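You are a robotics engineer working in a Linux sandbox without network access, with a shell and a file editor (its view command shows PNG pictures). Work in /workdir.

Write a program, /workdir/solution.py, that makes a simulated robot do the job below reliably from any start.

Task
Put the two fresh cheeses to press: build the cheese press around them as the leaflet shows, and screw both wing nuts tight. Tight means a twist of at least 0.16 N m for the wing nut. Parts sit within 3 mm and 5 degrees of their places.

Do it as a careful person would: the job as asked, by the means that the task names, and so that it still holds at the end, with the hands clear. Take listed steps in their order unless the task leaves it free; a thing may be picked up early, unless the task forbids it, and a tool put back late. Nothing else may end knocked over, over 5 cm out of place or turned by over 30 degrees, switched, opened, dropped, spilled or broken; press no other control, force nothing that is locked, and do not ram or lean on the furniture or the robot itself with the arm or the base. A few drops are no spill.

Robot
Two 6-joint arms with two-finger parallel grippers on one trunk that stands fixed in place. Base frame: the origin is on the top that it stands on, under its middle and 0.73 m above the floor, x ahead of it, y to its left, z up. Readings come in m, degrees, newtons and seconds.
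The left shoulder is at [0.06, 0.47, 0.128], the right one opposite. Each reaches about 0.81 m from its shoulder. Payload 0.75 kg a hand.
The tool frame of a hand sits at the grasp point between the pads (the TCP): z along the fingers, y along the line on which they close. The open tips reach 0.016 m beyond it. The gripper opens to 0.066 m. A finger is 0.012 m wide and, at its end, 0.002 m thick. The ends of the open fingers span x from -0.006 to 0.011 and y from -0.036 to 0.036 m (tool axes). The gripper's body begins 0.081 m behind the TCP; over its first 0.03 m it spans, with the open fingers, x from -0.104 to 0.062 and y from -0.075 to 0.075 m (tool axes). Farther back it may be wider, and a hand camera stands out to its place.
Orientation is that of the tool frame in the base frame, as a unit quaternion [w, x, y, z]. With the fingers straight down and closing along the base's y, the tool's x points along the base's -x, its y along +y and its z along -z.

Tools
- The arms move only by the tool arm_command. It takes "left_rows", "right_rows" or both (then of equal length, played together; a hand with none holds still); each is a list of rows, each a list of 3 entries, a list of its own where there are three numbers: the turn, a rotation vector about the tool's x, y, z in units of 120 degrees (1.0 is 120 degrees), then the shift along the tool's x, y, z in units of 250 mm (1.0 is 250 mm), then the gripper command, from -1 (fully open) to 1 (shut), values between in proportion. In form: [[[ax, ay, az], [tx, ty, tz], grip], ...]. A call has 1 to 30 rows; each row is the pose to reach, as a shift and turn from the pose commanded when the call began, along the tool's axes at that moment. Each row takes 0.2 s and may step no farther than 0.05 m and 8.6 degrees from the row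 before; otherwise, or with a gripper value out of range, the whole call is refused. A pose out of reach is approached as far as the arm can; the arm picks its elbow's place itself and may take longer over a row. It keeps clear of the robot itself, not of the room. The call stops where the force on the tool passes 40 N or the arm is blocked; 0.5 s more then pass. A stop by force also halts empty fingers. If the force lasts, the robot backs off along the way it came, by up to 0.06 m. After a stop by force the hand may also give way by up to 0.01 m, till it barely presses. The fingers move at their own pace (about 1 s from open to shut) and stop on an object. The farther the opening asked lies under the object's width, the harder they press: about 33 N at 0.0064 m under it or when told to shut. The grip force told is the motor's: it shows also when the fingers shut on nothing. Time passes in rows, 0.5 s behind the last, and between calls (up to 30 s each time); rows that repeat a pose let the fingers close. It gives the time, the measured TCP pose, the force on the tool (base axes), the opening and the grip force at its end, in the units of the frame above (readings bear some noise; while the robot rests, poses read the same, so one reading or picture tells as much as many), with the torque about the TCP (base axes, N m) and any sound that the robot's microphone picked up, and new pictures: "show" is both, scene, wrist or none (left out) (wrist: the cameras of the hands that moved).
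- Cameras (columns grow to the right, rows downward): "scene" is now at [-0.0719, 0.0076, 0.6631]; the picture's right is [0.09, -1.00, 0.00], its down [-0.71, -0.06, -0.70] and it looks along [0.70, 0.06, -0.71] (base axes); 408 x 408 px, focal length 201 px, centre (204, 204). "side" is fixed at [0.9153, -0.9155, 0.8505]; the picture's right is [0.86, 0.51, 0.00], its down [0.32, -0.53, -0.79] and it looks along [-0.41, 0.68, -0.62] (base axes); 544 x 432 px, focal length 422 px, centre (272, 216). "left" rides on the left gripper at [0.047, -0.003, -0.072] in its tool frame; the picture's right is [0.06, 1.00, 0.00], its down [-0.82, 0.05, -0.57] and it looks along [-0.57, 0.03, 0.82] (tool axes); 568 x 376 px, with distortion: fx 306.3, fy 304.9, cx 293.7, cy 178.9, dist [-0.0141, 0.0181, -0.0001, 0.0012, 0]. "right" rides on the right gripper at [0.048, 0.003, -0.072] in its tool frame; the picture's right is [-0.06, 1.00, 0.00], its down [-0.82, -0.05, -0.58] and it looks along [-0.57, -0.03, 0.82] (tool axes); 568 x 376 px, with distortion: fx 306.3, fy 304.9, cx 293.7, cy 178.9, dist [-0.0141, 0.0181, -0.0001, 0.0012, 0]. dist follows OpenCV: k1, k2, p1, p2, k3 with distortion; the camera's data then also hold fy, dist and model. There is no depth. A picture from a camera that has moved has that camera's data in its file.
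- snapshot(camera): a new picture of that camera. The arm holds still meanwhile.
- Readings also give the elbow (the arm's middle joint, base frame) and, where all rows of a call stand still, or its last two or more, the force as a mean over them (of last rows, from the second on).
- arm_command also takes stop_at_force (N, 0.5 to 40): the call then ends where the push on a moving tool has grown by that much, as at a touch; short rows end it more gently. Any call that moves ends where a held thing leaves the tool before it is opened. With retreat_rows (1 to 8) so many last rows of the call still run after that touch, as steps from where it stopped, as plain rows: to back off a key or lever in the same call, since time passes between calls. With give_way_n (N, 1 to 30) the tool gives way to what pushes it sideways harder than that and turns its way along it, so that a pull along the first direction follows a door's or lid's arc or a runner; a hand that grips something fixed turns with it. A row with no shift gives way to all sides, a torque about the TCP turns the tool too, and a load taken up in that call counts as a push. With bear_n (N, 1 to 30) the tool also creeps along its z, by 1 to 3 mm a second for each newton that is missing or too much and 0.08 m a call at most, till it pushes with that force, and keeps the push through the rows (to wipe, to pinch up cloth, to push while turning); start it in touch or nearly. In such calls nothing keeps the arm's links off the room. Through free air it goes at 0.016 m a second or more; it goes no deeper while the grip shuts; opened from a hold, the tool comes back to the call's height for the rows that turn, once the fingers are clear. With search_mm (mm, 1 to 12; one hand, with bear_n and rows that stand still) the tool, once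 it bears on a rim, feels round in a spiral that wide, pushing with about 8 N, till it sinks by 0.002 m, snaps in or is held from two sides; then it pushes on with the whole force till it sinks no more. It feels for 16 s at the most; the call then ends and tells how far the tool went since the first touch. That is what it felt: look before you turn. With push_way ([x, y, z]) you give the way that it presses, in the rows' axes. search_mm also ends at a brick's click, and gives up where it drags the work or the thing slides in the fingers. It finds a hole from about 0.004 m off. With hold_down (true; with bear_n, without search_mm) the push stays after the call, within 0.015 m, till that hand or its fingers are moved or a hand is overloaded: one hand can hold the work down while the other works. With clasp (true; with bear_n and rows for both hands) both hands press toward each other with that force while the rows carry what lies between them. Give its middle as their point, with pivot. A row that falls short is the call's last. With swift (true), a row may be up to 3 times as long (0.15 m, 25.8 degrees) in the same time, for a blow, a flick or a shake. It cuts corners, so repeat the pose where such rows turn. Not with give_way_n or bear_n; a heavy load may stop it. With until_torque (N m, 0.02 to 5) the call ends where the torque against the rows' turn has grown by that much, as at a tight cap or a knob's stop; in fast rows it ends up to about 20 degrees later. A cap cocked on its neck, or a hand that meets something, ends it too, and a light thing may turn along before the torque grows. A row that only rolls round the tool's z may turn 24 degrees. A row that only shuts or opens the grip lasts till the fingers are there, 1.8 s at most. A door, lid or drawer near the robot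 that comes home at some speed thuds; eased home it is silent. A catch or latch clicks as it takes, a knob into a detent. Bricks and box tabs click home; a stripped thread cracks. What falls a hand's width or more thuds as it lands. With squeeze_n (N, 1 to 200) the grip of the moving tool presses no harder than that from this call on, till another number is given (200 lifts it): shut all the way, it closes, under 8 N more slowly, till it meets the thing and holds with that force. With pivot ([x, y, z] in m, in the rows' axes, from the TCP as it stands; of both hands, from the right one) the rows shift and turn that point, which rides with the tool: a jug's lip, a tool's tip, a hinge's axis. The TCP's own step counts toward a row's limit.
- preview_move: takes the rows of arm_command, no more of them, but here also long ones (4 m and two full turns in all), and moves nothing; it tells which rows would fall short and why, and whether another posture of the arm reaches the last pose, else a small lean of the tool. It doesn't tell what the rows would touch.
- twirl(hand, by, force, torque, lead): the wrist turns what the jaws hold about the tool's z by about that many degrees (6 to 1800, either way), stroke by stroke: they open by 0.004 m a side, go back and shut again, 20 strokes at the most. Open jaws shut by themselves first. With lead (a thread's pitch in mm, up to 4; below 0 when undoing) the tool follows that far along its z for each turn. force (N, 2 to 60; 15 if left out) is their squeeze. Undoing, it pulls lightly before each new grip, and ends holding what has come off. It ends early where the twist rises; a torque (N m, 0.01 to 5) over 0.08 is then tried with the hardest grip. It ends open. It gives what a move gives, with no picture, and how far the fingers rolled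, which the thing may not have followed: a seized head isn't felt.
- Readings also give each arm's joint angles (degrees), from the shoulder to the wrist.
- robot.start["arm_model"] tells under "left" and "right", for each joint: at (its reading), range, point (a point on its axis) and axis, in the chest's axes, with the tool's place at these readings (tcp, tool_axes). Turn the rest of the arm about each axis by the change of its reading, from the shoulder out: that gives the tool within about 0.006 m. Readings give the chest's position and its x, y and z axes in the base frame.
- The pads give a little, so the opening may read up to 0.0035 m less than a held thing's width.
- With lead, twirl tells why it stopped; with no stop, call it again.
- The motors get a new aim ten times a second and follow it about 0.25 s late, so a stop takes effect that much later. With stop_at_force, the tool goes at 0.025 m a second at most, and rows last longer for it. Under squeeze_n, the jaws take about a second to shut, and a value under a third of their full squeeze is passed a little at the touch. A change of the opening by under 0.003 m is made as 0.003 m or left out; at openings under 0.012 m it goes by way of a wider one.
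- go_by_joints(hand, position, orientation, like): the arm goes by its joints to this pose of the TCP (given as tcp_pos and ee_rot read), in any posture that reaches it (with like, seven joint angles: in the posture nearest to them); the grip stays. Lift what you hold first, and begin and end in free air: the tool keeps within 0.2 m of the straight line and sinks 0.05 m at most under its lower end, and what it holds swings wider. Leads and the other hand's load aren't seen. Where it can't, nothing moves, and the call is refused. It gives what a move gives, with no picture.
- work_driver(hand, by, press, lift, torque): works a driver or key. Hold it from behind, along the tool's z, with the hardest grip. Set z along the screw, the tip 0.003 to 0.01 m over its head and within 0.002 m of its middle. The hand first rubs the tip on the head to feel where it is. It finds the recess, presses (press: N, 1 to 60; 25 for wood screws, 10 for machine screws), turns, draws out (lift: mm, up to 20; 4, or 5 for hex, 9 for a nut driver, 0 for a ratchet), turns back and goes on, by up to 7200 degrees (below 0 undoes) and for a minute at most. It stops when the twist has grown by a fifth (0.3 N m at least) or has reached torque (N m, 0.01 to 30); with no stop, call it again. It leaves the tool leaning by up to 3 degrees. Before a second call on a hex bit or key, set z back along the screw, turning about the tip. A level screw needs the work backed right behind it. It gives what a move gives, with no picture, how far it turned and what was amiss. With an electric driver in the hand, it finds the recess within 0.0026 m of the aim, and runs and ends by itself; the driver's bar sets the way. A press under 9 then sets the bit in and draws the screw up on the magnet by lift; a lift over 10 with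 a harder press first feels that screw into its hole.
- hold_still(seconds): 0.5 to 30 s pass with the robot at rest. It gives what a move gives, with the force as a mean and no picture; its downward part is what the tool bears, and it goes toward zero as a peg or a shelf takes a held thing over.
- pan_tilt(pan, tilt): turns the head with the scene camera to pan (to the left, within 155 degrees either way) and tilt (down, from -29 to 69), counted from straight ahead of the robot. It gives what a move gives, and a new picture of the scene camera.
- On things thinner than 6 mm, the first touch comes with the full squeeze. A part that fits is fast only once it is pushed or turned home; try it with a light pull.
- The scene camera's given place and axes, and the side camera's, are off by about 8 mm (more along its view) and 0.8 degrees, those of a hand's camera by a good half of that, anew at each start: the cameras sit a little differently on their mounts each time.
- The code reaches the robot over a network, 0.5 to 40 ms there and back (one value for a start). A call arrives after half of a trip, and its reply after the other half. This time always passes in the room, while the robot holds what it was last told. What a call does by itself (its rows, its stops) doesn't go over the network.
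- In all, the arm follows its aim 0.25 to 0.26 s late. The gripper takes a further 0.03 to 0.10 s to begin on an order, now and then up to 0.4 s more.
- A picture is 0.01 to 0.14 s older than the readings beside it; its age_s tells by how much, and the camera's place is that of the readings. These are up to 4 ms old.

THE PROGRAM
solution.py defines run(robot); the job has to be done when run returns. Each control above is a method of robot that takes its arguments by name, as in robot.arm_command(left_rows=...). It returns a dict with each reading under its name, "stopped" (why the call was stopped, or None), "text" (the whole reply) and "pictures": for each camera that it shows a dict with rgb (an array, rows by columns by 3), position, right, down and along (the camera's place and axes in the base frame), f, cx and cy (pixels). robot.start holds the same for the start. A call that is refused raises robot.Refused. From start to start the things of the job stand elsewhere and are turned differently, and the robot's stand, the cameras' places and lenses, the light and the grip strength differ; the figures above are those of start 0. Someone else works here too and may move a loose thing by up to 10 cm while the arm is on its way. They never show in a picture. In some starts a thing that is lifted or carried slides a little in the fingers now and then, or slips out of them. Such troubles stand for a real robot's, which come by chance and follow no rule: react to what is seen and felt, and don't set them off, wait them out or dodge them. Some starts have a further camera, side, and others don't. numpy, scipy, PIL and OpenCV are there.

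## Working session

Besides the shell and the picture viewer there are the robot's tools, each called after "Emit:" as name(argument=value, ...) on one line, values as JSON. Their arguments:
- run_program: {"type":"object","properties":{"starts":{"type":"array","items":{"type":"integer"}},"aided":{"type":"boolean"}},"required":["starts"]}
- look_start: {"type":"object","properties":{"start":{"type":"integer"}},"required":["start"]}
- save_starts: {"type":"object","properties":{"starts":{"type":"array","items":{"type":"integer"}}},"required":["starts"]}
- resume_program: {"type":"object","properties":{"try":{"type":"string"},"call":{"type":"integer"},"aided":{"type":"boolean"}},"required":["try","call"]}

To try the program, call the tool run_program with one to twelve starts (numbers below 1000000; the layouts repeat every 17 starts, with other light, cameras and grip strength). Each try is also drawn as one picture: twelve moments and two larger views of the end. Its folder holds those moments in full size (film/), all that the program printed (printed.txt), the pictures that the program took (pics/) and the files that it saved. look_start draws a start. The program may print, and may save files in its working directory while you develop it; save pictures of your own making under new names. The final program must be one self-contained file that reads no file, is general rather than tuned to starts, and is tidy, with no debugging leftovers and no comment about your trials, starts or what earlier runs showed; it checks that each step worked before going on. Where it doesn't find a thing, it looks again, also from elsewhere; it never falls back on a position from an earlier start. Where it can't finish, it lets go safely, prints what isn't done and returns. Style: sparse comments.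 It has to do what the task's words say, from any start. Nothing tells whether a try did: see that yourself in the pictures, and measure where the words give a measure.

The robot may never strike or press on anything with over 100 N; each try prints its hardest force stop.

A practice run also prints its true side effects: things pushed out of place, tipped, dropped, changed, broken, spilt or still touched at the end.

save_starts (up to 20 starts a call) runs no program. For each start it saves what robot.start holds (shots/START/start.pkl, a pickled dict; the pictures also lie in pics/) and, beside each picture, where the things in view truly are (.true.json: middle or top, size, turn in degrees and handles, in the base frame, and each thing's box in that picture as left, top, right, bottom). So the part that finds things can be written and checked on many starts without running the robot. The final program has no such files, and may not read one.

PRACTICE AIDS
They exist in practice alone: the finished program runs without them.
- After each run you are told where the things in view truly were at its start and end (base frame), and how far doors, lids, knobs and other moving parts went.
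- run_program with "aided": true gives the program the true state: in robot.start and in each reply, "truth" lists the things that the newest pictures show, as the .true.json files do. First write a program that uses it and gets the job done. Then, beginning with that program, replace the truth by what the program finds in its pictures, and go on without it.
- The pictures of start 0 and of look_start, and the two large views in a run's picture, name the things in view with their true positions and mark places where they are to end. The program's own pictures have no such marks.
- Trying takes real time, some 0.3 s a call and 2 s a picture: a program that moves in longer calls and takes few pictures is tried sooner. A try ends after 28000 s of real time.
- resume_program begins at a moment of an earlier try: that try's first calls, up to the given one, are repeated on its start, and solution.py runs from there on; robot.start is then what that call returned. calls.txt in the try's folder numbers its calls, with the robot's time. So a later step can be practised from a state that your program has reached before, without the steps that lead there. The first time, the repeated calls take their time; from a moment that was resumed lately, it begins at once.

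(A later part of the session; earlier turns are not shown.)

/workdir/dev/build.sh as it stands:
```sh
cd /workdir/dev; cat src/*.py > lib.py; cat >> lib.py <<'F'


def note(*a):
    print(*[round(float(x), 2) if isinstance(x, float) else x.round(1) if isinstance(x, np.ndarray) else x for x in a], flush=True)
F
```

```bash
cd /workdir/dev; cat src/e_view.py src/d_arm.py
```

```text
# ---------------------------------------------------------------- pictures

# The table's colour under white light; the ranges of hue, saturation and brightness (the table's is 1).
TABLE_GREEN = np.float32([0.858, 1, 0.831])
SKINS = {"dark wood": ((12, 35), (0.2, 0.85), (0.2, 0.9)), "wood": ((24, 68), (0.14, 0.75), (0.82, 9)),
         "cream": ((25, 80), (-1, 0.33), (1.02, 9)), "steel": ((-999, 999), (-1, 0.115), (0.6, 9)),
         "blue": ((185, 230), (0.22, 2), (0.2, 9)), "red": ((-15, 13), (0.5, 2), (0.05, 9)),
         "brass": ((31, 66), (0.2, 2), (0.35, 9)), "table": ((80, 135), (0.1, 0.35), (0.5, 1.3))}
PALE = ("wood", "cream", "steel", "brass")
SUBLEVELS = np.float32(64)  # gradients are stored as whole numbers of this many to a grey level


def within(values, limits, soft):
    return np.clip(np.minimum(values - limits[0], limits[1] - values) / soft + 0.5, 0, 1)


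def sample(image, pixels):
    found = cv2.remap(image, pixels.astype(np.float32).reshape(len(pixels), -1, 2), None,
                      cv2.INTER_LINEAR)
    return found.reshape(pixels.shape[:-1] + image.shape[2:])


def packed(shares):
    return np.rint(255 * shares).astype(np.uint8)


class Sight:
    """What the camera of an arm can see from a posture."""

    def __init__(self, arm, q, other):
        self.arm, self.q, self.lens = arm, q, arm.lens
        self.hands = arm.jaws(q) + other.jaws(other.q) + [(PALM, other.pose())]
        self.limb = other.limb(other.q)
        self.taken_from = self.camera()

    def camera(self):
        return self.arm.camera(self.q)

    def pixels(self, points):
        return self.lens.project(apply(inv(self.camera()), points))

    def sees(self, points, scenery=()):
        camera = self.camera()
        local = apply(inv(camera), points)
        pixels = self.lens.project(local)
        seen = (local[:, 2] > 0.02) & (pixels > 3).all(1) & (pixels < self.lens.size - 4).all(1)
        limb = apply(inv(self.taken_from), self.limb[:, :3])
        ahead = unit(local) @ limb.T
        seen &= ~((ahead > 0) & (ahead < np.linalg.norm(local, axis=1, keepdims=True))
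                  & ((limb ** 2).sum(1) - ahead ** 2 < self.limb[:, 3] ** 2)).any(1)
        drift = camera @ inv(self.taken_from)
        things = [(kind, drift @ T) for kind, T in self.hands] + list(scenery)
        rays = unit(points[seen] - camera[:3, 3])
        for kind, T in things:
            centre = T[:3, 3] - camera[:3, 3]
            if (centre @ centre - (rays @ centre) ** 2).min(initial=np.inf) < kind.radius ** 2:
                eye, moved = apply(inv(T), camera[:3, 3]), apply(inv(T), points)
                for solid in kind.solids:
                    seen[seen] = ~solid.hides(eye, moved[seen])
        return seen


class View(Sight):
    """A picture from a hand's camera."""

    def __init__(self, picture, arm, other):
        super().__init__(arm, arm.q, other)
        self.rgb, self.spread_edges, self.skins, self.missing = picture["rgb"], {}, {}, []
        image = self.image()
        self.gy, self.gx = np.rint(np.gradient(SUBLEVELS * image, axis=(0, 1))).astype(np.int16)
        colours = image[::4, ::4].reshape(-1, 3)
        red, green, blue = colours.T
        table = (green > np.max([red, blue, 0.56 * (red + blue)], axis=0)) & (green > 70)
        if table.mean() > 0.04:
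            arm.table_colour = np.median(colours[table], axis=0)
        self.white = arm.table_colour / TABLE_GREEN

    def image(self):
        return cv2.GaussianBlur(self.rgb.astype(np.float32), (0, 0), 0.7)

    def skin_map(self, skin, blur):
        """How much each pixel looks like a material, up to 255."""
        if (skin, blur) not in self.skins:
            if blur:
                found = cv2.GaussianBlur(self.skin_map(skin, 0), (0, 0), blur * 0.7)
            else:
                hues, saturations, brightnesses = SKINS[skin]
                image = self.image()
                colours, burnt = image / self.white, image > 249
                colours = np.where(burnt, colours.max(2, keepdims=True), colours)
                hue, saturation, _ = cv2.split(cv2.cvtColor(colours, cv2.COLOR_RGB2HSV))
                middle = sum(hues) / 2
                found = packed(within(wrap(hue - middle) + middle, hues, 2 + 1 / (saturation + 0.001))
                               * np.maximum(within(saturation, saturations, 0.05),
                                            within(saturation + 0.06 * burnt[..., 0], saturations, 0.05))
                               * within(colours[..., 1], brightnesses, 0.15))
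            self.skins[skin, blur] = found
        return self.skins[skin, blur]

    def shades(self, skin, points):
        pixels = np.rint(self.pixels(points)).astype(int).clip(0, self.lens.size - 1)
        return self.skin_map(skin, 0)[pixels[:, 1], pixels[:, 0]] / 255

    def edge_map(self, blur):
        """How near each pixel is to an edge, up to 255, for eight directions of the edge's normal."""
        if blur not in self.spread_edges:
            if blur:
                disc = cv2.getStructuringElement(cv2.MORPH_ELLIPSE, (2 * blur - 1,) * 2)
                maps = [cv2.GaussianBlur(cv2.dilate(m, disc), (0, 0), blur)
                        for m in self.edge_map(0)]
            else:
                gx, gy = self.gx / SUBLEVELS, self.gy / SUBLEVELS
                xx, xy, yy = [np.einsum("ijk,ijk->ij", a, b) for a, b in ((gx, gx), (gx, gy), (gy, gy))]
                turns = np.arange(8, dtype=np.float32) * np.float32(np.pi / 8)
                across = np.sqrt(np.abs([xx * c * c + 2 * xy * c * s + yy * s * s
                                         for c, s in zip(np.cos(turns), np.sin(turns))]))
                maps = np.maximum(across - np.roll(across, 4, axis=0) - 2, 0)
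                maps = packed(maps / (maps + 6))
            self.spread_edges[blur] = np.array(maps)
        return self.spread_edges[blur]

    def nearest_edges(self, pixels, normals, reach):
        """Offset and strength of the likeliest edge along each normal."""
        steps = np.arange(-reach - 1, reach + 1.1, 0.5)
        line = pixels[:, None] + steps[:, None] * normals[:, None]
        gx, gy = sample(self.gx, line) / SUBLEVELS, sample(self.gy, line) / SUBLEVELS
        nx, ny = normals.T[:, :, None, None]
        across = np.linalg.norm(gx * nx + gy * ny, axis=2)
        clean = np.maximum(across - np.linalg.norm(gx * ny - gy * nx, axis=2), 0)[:, 2:-2]
        peak = (across[:, 2:-2] >= across[:, 3:-1]) & (across[:, 2:-2] >= across[:, 1:-3])
        merit = peak * np.sqrt(clean) * np.exp(-(steps[2:-2] / reach) ** 2)
        i, best = np.arange(len(pixels)), merit.argmax(1)
        a, b, c = across[i, best], across[i, best + 2], across[i, best + 4]
        offset = steps[best + 2] + np.clip((a - c) / np.minimum(2 * (a - 2 * b + c), -1e-3), -0.5, 0.5)
        return offset, clean[i, best] * peak[i, best]


class Trace:
    """The edges of a part that a view should show, and how they move when the part does."""

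    def __init__(self, view, kind, T, scenery):
        camera = view.camera()
        eye = apply(inv(T), camera[:3, 3])
        spacing = max(3 * norm(eye) / view.lens.focal[0], kind.radius / 45)
        outlines = [solid.outline(eye, spacing) for solid in kind.solids]
        points, along, side, rim = [np.concatenate(column) for column in zip(*outlines)]
        tinted = np.concatenate([o[3] & (solid.skin == kind.skin) for o, solid in zip(outlines, kind.solids)])
        seen = view.sees(apply(T, points), [(kind, T)] + scenery)
        self.view, self.share = view, (seen & rim).sum() / max(rim.sum(), 1)
        self.points, self.along, self.side, self.rim = points[seen], along[seen], side[seen], rim[seen]
        self.weight, self.tinted, self.skin = np.where(self.rim, 1, 0.4), tinted[seen], kind.skin
        local = apply(inv(camera) @ T, self.points)
        self.pixels = view.lens.project(local)
        x, y, z = local.T
        flow = np.array([[1 / z, 0 * z, -x / z ** 2], [0 * z, 1 / z, -y / z ** 2]]).transpose(2, 0, 1)
        flow = view.lens.focal[:, None] * flow @ camera[:3, :3].T
        tangent, outward = [np.einsum("nij,nj->ni", flow, v @ T[:3, :3].T)
                            for v in (self.along, self.side)]
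        normals = unit(tangent[:, ::-1] * [1, -1])
        self.normals = normals * np.where((normals * outward).sum(1, keepdims=True) < 0, -1, 1)
        blind = kind is SQUEEZED_CHEESE and angle(eye, Z) < 25  # its bare top doesn't show its tilt
        levers = self.points * Z if blind else self.points
        turning = np.radians(np.cross((levers @ T[:3, :3].T)[:, None], flow))
        if not kind.spin:
            turning -= (turning @ T[:3, 2])[..., None] * T[:3, 2]
        self.flow = np.concatenate([flow * MM, turning], axis=2)
        self.some = slice(None, None, len(self.points) // 120 + 1)

    def blur(self, doubt):
        """The doubt of the edges' places, in pixels."""
        return np.sqrt(np.einsum("nij,jk,nik->n", self.flow, doubt, self.flow).mean())

    def moved(self, steps, out=0):
        """Rows and columns of some of the points after each step, `out` pixels outside the edges."""
        pixels = (self.pixels + out * self.normals)[self.some, :, None] + self.flow[self.some] @ steps.T
        return tuple(np.rint(pixels[:, k]).astype(int).clip(0, self.view.lens.size[k] - 1) for k in (1, 0))

    def merits(self, steps, blur):
        """How well the edges lie on edges of the picture after each of these steps."""
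        way = np.rint(np.arctan2(*self.normals[self.some].T[::-1]) * 8 / np.pi).astype(int) % 8
        weight = self.weight[self.some]
        return weight @ self.view.edge_map(blur)[(way[:, None], *self.moved(steps))] / (255 * weight.sum())

    def contrasts(self, steps, blur):
        """How much more the picture has the part's colour inside its outline than outside."""
        skin, weight = self.view.skin_map(self.skin, blur), self.tinted[self.some] / 255
        inside, outside = [weight @ skin[self.moved(steps, side * (1 + blur))] for side in (-1, 1)]
        return (inside - outside) / (255 * weight.sum() + 1)


def traces_of(views, kind, T, scenery):
    return [t for t in (Trace(view, kind, T, scenery) for view in views) if len(t.points) >= 15]


def hunt(views, kind, T, doubt, scenery):
    """Searches the range of a doubtful pose for the place where the model's edges fit best."""
    draws = np.random.default_rng(0)
    root, best = np.linalg.cholesky(doubt + np.eye(6) * 1e-6), np.zeros((1, 6))
    for scale in (1.3, 0.7, 0.4, 0.22, 0.12):
        traces = traces_of(views, kind, nudged(T, root @ best[0]), scenery)
        spread = scale * max([t.blur(doubt) for t in traces], default=0)
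        if spread < 0.8:
            break
        tries = np.vstack([best, np.repeat(best, 900 // len(best), 0) + scale * draws.normal(size=(900, 6))])
        steps, blur = (tries - best[0]) @ root.T, 1 if spread < 5 else 2 if spread < 12 else 4
        merit = np.mean([t.merits(steps, blur) + 0.3 * t.contrasts(steps, blur) for t in traces], axis=0)
        best = tries[np.argsort(0.005 * (tries ** 2).sum(1) - merit)[:12]]
    return nudged(T, root @ best[0])


class Fit:
    """The pose near T, within its doubt, at which a model best fits the edges in some views."""

    def __init__(self, views, kind, T, doubt, scenery):
        self.kind, self.merit, self.contrast, self.share = kind, 0.0, 0.0, 0.0
        self.pose = hunt(views, kind, T, doubt, scenery)
        # The seventh unknown is how far bright or dark outlines seem to swell, in pixels.
        prior = block_diag(np.linalg.inv(doubt + np.eye(6) * 1e-6), 1 / 0.2 ** 2)
        for reach in (4, 3, 2, 2):
            traces = traces_of(views, kind, self.pose, scenery)
            if not traces:
                return
            offset, strength = np.hstack([t.view.nearest_edges(t.pixels, t.normals, reach)
                                          for t in traces])
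            J = np.vstack([np.c_[np.einsum("ni,nij->nj", t.normals, t.flow), t.rim] for t in traces])
            expected = np.concatenate([t.weight for t in traces])
            found = expected * np.clip((strength - 2.5) / 8, 0, 1)
            step, pull = np.zeros(7), prior @ np.r_[step_to(self.pose, T), 0]
            for width in (1, 0.7, 0.5, 0.35, 0.35):
                weight = found / (1 + ((offset - J @ step) / (width * reach)) ** 2) ** 2 / 0.5 ** 2
                H, b = J.T @ (J * weight[:, None]), J.T @ (weight * offset)
                step = np.linalg.solve(H + prior, b + pull)
            anchor, self.pose = self.pose, nudged(self.pose, step[:6])
        self.merit = found @ np.exp(-(offset - J @ step) ** 2) / expected.sum()
        self.contrast = np.mean([t.contrasts(step[None, :6], 1) for t in traces])
        self.share = max(t.share for t in traces)
        cov = np.linalg.inv(H + np.diag([1e-4] * 6 + [prior[6, 6]]))
        self.anchor, self.step, self.cov = anchor, (cov @ b)[:6], cov[:6, :6]

    def score(self):
        return self.merit + 0.3 * self.contrast


# ---------------------------------------------------------------- arms

SHOULDERS = {"left": np.array([0.06, 0.47, 0.128]), "right": np.array([0.06, -0.47, 0.128])}
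JOINT_SIGNS = {"left": np.array([-1, 1, 1, -1, 1, -1]), "right": np.ones(6)}
JOINT_LOW = np.array([-100, -95, 28, -160, 12, -165])
JOINT_HIGH = np.array([100, 66, 160, 160, 121, 165])
JOINT_RESERVE = np.array([0, 1, 2, 12, 3, 7])  # beyond the limits that plans keep to
UPPER_ARM, FOREARM, HAND = np.array([0.05955, 0, 0.3]), 0.3, 0.1997
POST_RADIUS = 0.105  # the robot keeps a hand this far from its shoulder's axis
JOINT_STEP = np.array([0.04, 0.06, 0.08, 0.1, 0.1, 0.15])
# Errors of an arm: its stand (6), its joints after the first (5) and its camera's mount (6).
ARM_DOUBT = np.r_[5, 5, 3, 0.4, 0.4, 0.7, 0.5, 0.5, 2, 2, 2, 5, 3, 8, 0.5, 0.5, 0.5]
ARM_DRIFT = np.r_[[0.2] * 3, [0.01] * 3, [0.02] * 2, [0.06] * 3, [0] * 6]


def balls(radius, xs, ys, zs):
    return np.array([(x, y, z, radius) for x, y, z in product(xs, ys, zs)]) * MM


FINGER_BALLS = np.vstack([balls(r, (3 - x, 3, 3 + x), [y], [z]) for r, x, y, z in (
    (1, 4.5, 1, 15.6), (1.8, 5.5, 2.4, 10), (3, 6.5, 4.2, 3), (4.6, 8.5, 6.6, -7), (6.6, 10.5, 9.8, -19),
    (9, 14, 14, -35), (12, 17, 16, -54))])
PALM_BALLS = np.pad(np.vstack([solid.frame(9 * MM) for solid in PALM.solids]), ((0, 0), (0, 1)))
HAND_BALLS = np.vstack([balls(25, [0], (-20, 20), (-45, -5)), balls(28, [0], (-58, -20, 20, 58), [-84]),
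                        balls(36, (-88, -45, -5), [0], [-116]), balls(18, [48], [0], [-80])])
# From the hand over the wrist to the elbow.
LIMB_RADII = np.array([36, 36, 42, 42, 44, 44, 44, 40, 36, 36, 36, 36, 38, 40, 40]) * MM
UPPER_ARM_BALLS = np.vstack([balls(30, [0.185 * z - 25], (-32, -11, 11, 32), [z]) for z in range(140, 301, 20)]
                            + [balls(32, [60], (-25, 25), [300])])


def moved_balls(T, these):
    return np.c_[apply(T, these[:, :3]), these[:, 3]]


def jaw_poses(tool, opening):
    return [tool @ pose(Y * s * opening / 2, np.diag([1, s, 1])) for s in (-1, 1)]


def links(q):
    """Elbow, wrist and tool pose as seen from the shoulder."""
    R = turn(Z * q[0]) @ turn(Y * q[1])
    elbow = R @ UPPER_ARM
    R = R @ turn(Y * (q[2] - 90))
    wrist = elbow + FOREARM * R[:, 0]
    R = R @ turn(X * q[3]) @ turn(Y * q[4]) @ turn(X * q[5]) @ turn(Y * 90)
    return elbow, wrist, pose(wrist + HAND * R[:, 2], R)


def joints(T):
    """The elbow-up postures for tool poses seen from the shoulder; NaN where there is none."""
    wrist = T[..., :3, 3] - HAND * T[..., :3, 2]
    a, b, c = norm(UPPER_ARM), FOREARM, np.linalg.norm(wrist, axis=-1)
    c = np.where((c > 0.1) & (c < a + b), c, np.nan)
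    kink, swing = np.arctan2(UPPER_ARM[0], UPPER_ARM[2]), np.arctan2(wrist[..., 1], wrist[..., 0])
    lift = np.arccos(wrist[..., 2] / c) - np.arccos((a * a + c * c - b * b) / (2 * a * c)) - kink
    bend = np.pi - np.arccos((a * a + b * b - c * c) / (2 * a * b)) + kink
    ahead = np.multiply.outer(np.cos(swing), X) + np.multiply.outer(np.sin(swing), Y)
    left = np.multiply.outer(np.cos(swing), Y) - np.multiply.outer(np.sin(swing), X)
    level, steep = np.sin(lift + bend)[..., None], np.cos(lift + bend)[..., None]
    W = np.stack([level * ahead + steep * Z, left, level * Z - steep * ahead], -2) @ T[..., :3, :3]
    return np.degrees(np.stack([swing, lift, bend, np.arctan2(W[..., 1, 2], -W[..., 2, 2]),
                                np.arccos(W[..., 0, 2].clip(-1, 1)), np.arctan2(W[..., 0, 1], -W[..., 0, 0])], -1))


def sag(q):
    upper, fore = np.sin(np.radians([q[1] + 11, q[1] + q[2]]))
    return np.array([0, 1.1 * upper + 0.45 * fore, 0.55 * fore, 0, 0, 0])


class Lens:
    """The data of a camera."""

    def __init__(self, picture):
        axes = np.c_[picture["right"], picture["down"], picture["along"]]
        self.pose = pose(picture["position"], Rotation.from_matrix(axes).as_matrix())
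        self.focal = np.array([picture["f"], picture.get("fy", picture["f"])])
        self.centre = np.array([picture["cx"], picture["cy"]]) - 0.5
        self.warp = picture.get("dist", np.zeros(5))
        self.size = np.array(picture["rgb"].shape[1::-1])

    def project(self, points):
        """Pixels of points that are given in the camera's frame."""
        xy = points[..., :2] / np.maximum(points[..., 2:], MM)
        r2 = np.minimum((xy * xy).sum(-1, keepdims=True), 2)
        k1, k2, p1, p2, _ = self.warp
        xy = (xy * (1 + k1 * r2 + k2 * r2 * r2) + 2 * xy.prod(-1, keepdims=True) * [p1, p2]
              + (r2 + 2 * xy * xy) * [p2, p1])
        return xy * self.focal + self.centre


class Arm:
    """One arm: its calibration, and commands that make up for sag and joint friction."""

    def __init__(self, side, start):
        self.side, self.shoulder = side, SHOULDERS[side]
        self.errors = np.zeros(len(ARM_DOUBT))
        self.read(start)
        self.lens = Lens(start["pictures"][side])
        self.mount = inv(self.pose()) @ self.lens.pose
        self.aim, self.way, self.opening = self.q, np.zeros(6), FULL_OPENING
        self.grip = None
        self.table_colour = np.float32([150, 175, 145])
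        # Per joint: what sag() misses, and half the width of the friction's dead band.
        self.lag = np.c_[[0, 0.12, 0, 0, 0.15, 0], [0.26, 0.67, 0.45, 0.17, 0.17, 0.28]]
        self.lag_cov = np.tile(np.diag([0.1, 0.07]) ** 2, (6, 1, 1))

    def read(self, reply):
        """Takes the posture that best agrees with both the joint and the tool readings."""
        q = JOINT_SIGNS[self.side] * np.delete(reply[self.side + "_joint angles"], 2)
        R = Rotation.from_quat(np.roll(reply[self.side + "_ee_rot"], -1)).as_matrix()
        T = links(q)[2]
        noise = np.repeat([0.12, 0.06], 3)
        J = np.array([step_to(T, links(q + dq)[2]) / noise for dq in np.eye(6) * 0.05]).T
        miss = step_to(T, pose(reply[self.side + "_tcp_pos"] - self.shoulder, R)) / noise
        self.q = q + 0.05 * np.linalg.solve(J.T @ J + np.eye(6), J.T @ miss)
        self.width = reply[self.side + "_grip_width"]

    def nudge(self, step):
        self.errors = self.errors + step

    def chain(self):
        return [self]

    def stand(self):
        return nudged(pose(self.shoulder), self.errors[:6])

    def pose(self, q=None):
        return self.stand() @ links((self.q if q is None else q) + np.r_[0, self.errors[6:11]])[2]

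    def camera(self, q=None):
        return self.pose(q) @ nudged(self.mount, self.errors[11:])

    def postures(self, tools, reserve=0):
        q = joints(inv(self.stand()) @ tools)
        allowed = (q > JOINT_LOW - reserve) & (q < JOINT_HIGH + reserve)
        return np.where(allowed, q - np.r_[0, self.errors[6:11]], np.nan)

    def solve(self, T, reserve=0):
        q = self.postures(T, reserve)
        return None if np.isnan(q).any() else q

    def reach(self, T, reserve=0):
        """The posture for a tool pose, with the tool leant outwards if it has to be."""
        axis = unit(np.cross(T[:3, 3] - self.shoulder, Z))
        for lean in np.arange(0, 8, 0.25) ** 2:
            q = self.solve(turned(T, axis * lean, T[:3, 3]), reserve)
            if q is not None:
                return q
        raise Trouble("a place is out of reach")

    def along(self, tools):
        """The postures that take the tool from where it is through these poses."""
        path = [self.reach(T, JOINT_RESERVE) for T in tools]
        if np.abs(np.diff([self.q] + path, axis=0)).max() > 120:
            raise Trouble("a wrist has come to its limit")
        return path

    def facing(self, point, azimuth, pitch, distance):
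        """The tool pose whose camera looks at a point; a pitch of 0 is straight down."""
        T = pointing(point, azimuth, pitch - angle(self.mount[:3, 2], Z))
        return shifted(T, point - apply(T @ self.mount, Z * distance))

    def jaws(self, q):
        return [(JAW, T) for T in jaw_poses(self.pose(q), self.width - 1.5 * MM)]

    def limb(self, q):
        """Balls that cover the arm behind the hand."""
        q = q + np.r_[0, self.errors[6:11]]
        elbow, wrist, tool = links(q)
        centres = np.vstack([apply(tool, np.outer([-0.145, -0.172], Z)), np.linspace(wrist, elbow, 13)])
        upper = moved_balls(pose(R=turn(Z * q[0]) @ turn(Y * q[1])), UPPER_ARM_BALLS)
        return moved_balls(self.stand(), np.vstack([np.c_[centres, LIMB_RADII], upper]))

    def aims(self, path, rest):
        """The commands that lead the joints through the postures of a path.

        A joint that has to move is aimed past its dead band; one at rest is aimed at its middle.
        """
        aims, last, self.way = [], self.q, np.zeros(6)
        for q in path:
            moves = np.abs(q - last) > JOINT_STEP
            self.way = np.where(moves, np.sign(q - last), self.way)
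            last = np.where(moves, q, last)
            middle = q - sag(q) - self.lag[:, 0]
            aims.append(middle + self.way * self.lag[:, 1])
        return aims + aims[-1:] + [middle] * int(rest)

    def rows(self, aims):
        """The rows for these aims; an aim that is too far for one row is followed late."""
        origin, rows = inv(links(self.aim)[2]), [np.zeros(6)]
        for aim in aims:
            for share in np.arange(1, 0, -0.05):
                q = self.aim + share * (aim - self.aim)
                row = step_to(np.eye(4), origin @ links(q)[2])
                step = np.abs(row - rows[-1])
                if norm(step[:3]) < 49 and norm(step[3:]) < (8.5 if step[:5].max() > 1e-6 else 23.5):
                    break
            self.aim, rows = q, rows + [row]
        grip = float(np.clip(1 - 2 * self.opening / FULL_OPENING, -1, 1))
        return [[(row[3:] / 120).tolist(), (row[:3] / 250).tolist(), grip] for row in rows[1:]]

    def learn_lag(self, before, goal):
        """Learns from where a move through free air has left the joints."""
        travel = min(norm(self.q - before), 30)
        self.lag_cov = self.lag_cov + np.diag([5e-5 + 1e-4 * travel, 1e-5 * travel])
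        for j in np.flatnonzero(self.way):
            h = np.array([1, -self.way[j]])
            spread = self.lag_cov[j] @ h
            gain = spread / (h @ spread + 0.13 ** 2)
            self.lag[j] += gain * np.clip(self.q[j] - goal[j], -0.4, 0.4)
            self.lag_cov[j] -= np.outer(gain, spread)
```

```bash
cd /workdir/dev; cat ../runs/067_start185/solution.py; cat rec.py replay.py; cp final.py final_068.py; cp -r src src_old9; cat ../runs/068_start204/pics/415_left.json | head -50
```

```text
import sys; sys.path.insert(0,'/workdir/dev')
from aid import *
def run(robot):
    LIMIT[0]=14
    full(robot)
import pickle,numpy as np
np.set_printoptions(suppress=True,linewidth=200,precision=2)
class Rec:
    """logging wrapper round the robot"""
    def __init__(s,robot,first=0):
        s.first=first
        s.robot=robot; s.start=robot.start; s.Refused=robot.Refused; s.log=[dict(kind='start',kw={},r=robot.start)]; s.tag=''
    def __getattr__(s,name):
        def call(**kw):
            r=getattr(s.robot,name)(**kw); s.log.append(dict(kind=name,kw=kw,r=r,tag=s.tag))
            extra=[l for l in r['text'].split('\n') if not l.startswith(('time','left_','right_','chest','head pan','stops so far')) and 'joints allow' not in l and l!='taken']
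            if extra or r['stopped']: print('   !',s.count(),r['stopped'],[e for e in extra if not r['stopped'] or r['stopped'] not in e])
            return r
        return call
    def count(s): return s.first+len(s.log)-1
    def save(s,**k): pickle.dump(dict(log=s.log,first=s.first,**k),open('log.pkl','wb'))
"""replays logged replies under the present code; hook(o,call) may look at things"""
from show import *
class Done(BaseException): pass
class Fake:
    class Refused(Exception): pass
    def __init__(s,log,first,last): s.log,s.n,s.last=log,first,last
    def count(s): return s.n
    def __getattr__(s,name):
        if name.startswith('__'): raise AttributeError
        def call(**kw):
            s.n+=1
            if s.n>s.last: raise Done
            return dict(s.log[s.n]['r'])
        return call
def load(run,state,last):
    d=glob.glob('/workdir/runs/'+run)[0]; log=getlog(d); f=sorted(glob.glob(f'{d}/{state}*'))[0]; n=int(f[:-4].split('_')[-1])
    o=undump(f); o=o[0] if isinstance(o,tuple) else o; o.controls=Fake(log,n,last); return o,log
{"position": [0.5443, 0.2059, 0.0924], "right": [0.994, -0.1024, -0.0372], "down": [-0.0132, -0.4521, 0.8919], "along": [-0.1082, -0.8861, -0.4508], "f": 306.3, "cx": 293.7, "cy": 178.9, "fy": 304.9, "dist": [-0.0141, 0.0181, -0.0001, 0.0012, 0], "model": "radial", "age_s": 0.039}
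```

```bash
cd /workdir/dev; cp ../runs/067_start185/solution.py stub.py; cp stub.py ../solution.py; bash build.sh
```

```text
(no output)
```

Emit:
run_program(starts=[204], aided=true)

```text
start 204: the program ran to its end; ended at 639 s after 188 calls; force stops 0; side effects: cp hoop on the floor; picture: runs/069_start204/film.png
truly, at the start (base frame, m): cheese press base middle [0.473, 0.076, 0.08], turned 9.0 degrees; whey pan middle [0.465, -0.286, 0.019], turned 179.0 degrees; press bar middle [0.438, -0.101, 0.016], turned 163.0 degrees; cheese hoop middle [0.674, 0.229, 0.03], turned 153.0 degrees; fresh cheese middle [0.555, 0.247, 0.025], turned -55.0 degrees; cheese follower middle [0.453, 0.292, 0.028], turned 30.0 degrees; press spring middle [0.598, -0.348, 0.025], turned -118.0 degrees; spring collar middle [0.506, -0.368, 0.012], turned 7.0 degrees; cheese hoop middle [0.69, 0.402, 0.03], turned 1.0 degrees; fresh cheese middle [0.495, 0.443, 0.025], turned -135.0 degrees; cheese follower middle [0.385, 0.393, 0.028], turned -63.0 degrees; press spring middle [0.646, -0.379, 0.015], turned -113.0 degrees; spring collar middle [0.588, -0.284, 0.015], turned 89.0 degrees; wing nut middle [0.634, -0.264, 0.018], turned -90.0 degrees; wing nut middle [0.506, -0.205, 0.018], turned -13.0 degrees; leaflet middle [0.18, 0.088, 0.133], turned 91.0 degrees
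truly, at the end (base frame, m): cheese press base middle [0.378, 0.079, 0.08], turned 81.0 degrees; whey pan middle [0.379, 0.079, 0.027], turned 81.0 degrees; press bar middle [0.438, -0.101, 0.016], turned 163.0 degrees; cheese hoop middle [1.733, -1.218, -0.694], turned 120.0 degrees; fresh cheese middle [0.618, 0.314, 0.025], turned -53.0 degrees; cheese follower middle [0.453, 0.292, 0.028], turned 30.0 degrees; press spring middle [0.598, -0.348, 0.025], turned -118.0 degrees; spring collar middle [0.506, -0.368, 0.012], turned 7.0 degrees; cheese hoop middle [0.373, 0.04, 0.046], turned -156.0 degrees; fresh cheese middle [0.495, 0.443, 0.025], turned -135.0 degrees; cheese follower middle [0.385, 0.393, 0.028], turned -63.0 degrees; press spring middle [0.646, -0.379, 0.015], turned -113.0 degrees; spring collar middle [0.588, -0.284, 0.015], turned 89.0 degrees; wing nut middle [0.634, -0.266, 0.018], turned -90.0 degrees; wing nut middle [0.504, -0.205, 0.018], turned -13.0 degrees; cheese hoop board middle [0.516, 0.342, 0.005], turned 88.0 degrees
```

```bash
cd /workdir/dev; cp final.py ../solution.py; grep -v "^      " ../runs/069_start204/notes.txt | cut -c1-170 | tail -90; ls ../runs/069_start204
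```

```text
   candidate wing nut [ 508.3 -206.9   18.5] 90.09 0.65 0.71 0.8 0.86
   candidate wing nut [ 635.7 -265.4   20.3] 92.95 0.61 0.69 0.79 0.77
   took 132s cpu 67s
== 0 press base call 20
   inspect 0.83 1
   rod left 3.37
   rod right 2.83
   rod right 2.72
   rod left 3.42
   goal [380.  80.   0.] 80.0
   approach 0.87 [-0. -0. -0. -0. -0. -0.]
   approach 0.86 [ 0.  -0.1 -0.1 -0.  -0.  -0. ]
   approach 0.80 [-0.  0.  0. -0. -0. -0.]
   approach 0.72 [-0.  0.  0. -0. -0. -0.]
   widths [0.0077, 0.0075]
   hanging 0.82 [-1.6  0.9 27.3  0.   0.  -0.8] [-0.4  2.4 26.1  0.6 -0.1 -1. ]
   base [ 0.1 -2.3  0.1  0.  -0.1  0.6]
   took 95s cpu 9s
== 1 whey pan call 40
   inspect 0.78 1
   direct 2.18 right
   approach 0.82 [-0.1 -0.  -0.  -0.   0.   0. ]
   approach 0.88 [-0.1 -0.1 -0.  -0.1 -0.   0. ]
   width 2.2
   hold 0.78 1
   picked [ 0.5 -0.3  0.4  0.9  0.3 -0.5]
   hold 0.68 1
   hold 0.72 2
   hover [ 0.1 -0.6  3.1 -0.2  0.1 -0.1] [ 61.  45.  56.   8.  61. 162.]
   probe 0.0 [ 0.5  0.2 -4.   0.1 -0.2 -0.1]
   hold 0.75 2
   aside 1.2 above -1.4
   confirm 0.68 0.67 aside 1.6 height -0.7 [ 0.9  1.2 -0.9 -0.1  0.2 -0.1] [ 0.8 -0.1 -1.6 -0.2 -0.6 -0.2]
   took 79s cpu 8s
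== 2 hoop call 63
   inspect 0.77 1
lib.py", line 1659, in inspect call 65
   RECOVER a cheese is not where it should be
   candidate cheese [620.9 312.6  24.3] 0.9 0.88 0.83 0.86 1.1
   verify 1.11 1.05 [621.2 312.2  25.7]
== 2 hoop call 77
   inspect 0.77 1
   direct 2.95 left
   approach 0.91 [ 0. -0. -0.  0.  0. -0.]
   approach 0.85 [ 0.1 -0.1 -0.1  0.   0.1 -0.1]
   width 59.6
   hold 0.77 1
   picked [-0.5 -0.1  0.7  0.1  0.3  0.1]
   ! 90 stopped in row 20 (left hand): the held thing left the tool; the commanded pose is now the measured one []
dev/lib.py", line 953, in send call 90
   RECOVER stopped in row 20 (left hand): the held thing left the tool; the commanded pose is now the measured one
   ! 91 None ['heard: thud, thud']
   candidate hoop [681.  380.4  30.4] 90.8 0.33 0.27 0.66 -0.66
   candidate hoop [664.5 317.   31.8] 0.3 0.13 0.02 0.62 0.13
   candidate hoop [799.9 713.7  30.1] 89.75 0.14 0.0 0.9 0.14
   candidate hoop [694.  401.4  28.7] 10.39 0.76 0.69 0.45 -0.06
   candidate hoop [680.9 688.7  22.8] 0.51 0.14 0.18 0.81 0.19
   candidate hoop [674.6 354.2  30.3] 90.17 0.16 0.13 0.53 0.09
   candidate hoop [615.1 685.   22.6] 0.33 0.18 0.06 0.83 0.2
== 2 hoop call 128
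   inspect 0.90 1
   direct 4.8 left
   approach 0.89 [ 0.1  0.   0.  -0.   0.1 -0. ]
   approach 0.78 [ 0.2  0.1 -0.1 -0.   0.1 -0.1]
   width 59.0
   hold 0.76 1
   picked [ 1.1 -0.  -0.2  0.1  0.4  0.1]
   hold 0.77 1
   hold 0.84 2
   hover [ 0.2  0.8  3.5  0.1 -0.2 -0.1] [-40.  47.  56. -37.  90. -73.]
   probe 0.0 [ 0.5 -0.4 -3.1 -0.6 -0.1  0.1]
   hold 0.82 2
   aside 0.5 above -0.5
   confirm 0.78 0.78 aside 0.6 height 0.5 [ 0.5 -0.3  0.5  0.1 -0.1 -0. ] [ 0.5 -0.3  0.6  0.1 -0.1 -0. ]
   took 100s cpu 7s
== 3 hoop call 152
   candidate hoop [410.5  97.7  48.5] 90.15 0.27 0.22 0.74 0.23
   candidate hoop [374.6  38.2  45.8] 0.43 0.76 0.72 0.83 -0.02
   candidate hoop [401.3 106.4  49.7] 89.5 0.19 0.02 0.64 0.18
   candidate hoop [362.9  78.1  49.4] 89.39 0.31 0.05 0.54 0.3
   candidate hoop [374.6  38.3  45.8] 0.32 0.76 0.69 0.83 -0.04
   candidate hoop [360.4  76.2  48.4] 91.3 0.18 0.06 0.62 0.19
   candidate hoop [405.2  60.4  50. ] 89.85 0.14 0.06 0.65 0.12
   candidate hoop [705.8 422.6  30.5] 89.22 0.31 0.04 0.75 0.32
   candidate hoop [374.8  38.4  45.5] 0.52 0.74 0.78 0.73 -0.03
   candidate hoop [780.9 721.1  30. ] 89.98 0.15 0.0 0.89 0.15
   candidate hoop [364.5  79.5  48.3] 90.26 0.14 0.03 0.8 0.13
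   candidate hoop [605.3 721.   30.1] 90.22 0.24 0.24 0.93 0.31
   candidate hoop [691.2 709.6  29.7] 90.23 0.18 0.01 0.86 0.18
Stopped: a hoop is nowhere to be seen. Not done: place a hoop, place a cheese, place a cheese, place a follower, place a follower, place a bar, place a spring, place a sp
calls.txt
film
film.png
log.pkl
notes.txt
pics
printed.txt
solution.py
state_0_2.pkl
state_0_20.pkl
state_1_40.pkl
state_2_128.pkl
state_2_63.pkl
state_2_77.pkl
state_3_152.pkl
state_end_188.pkl
trouble_65.pkl
trouble_90.pkl
```

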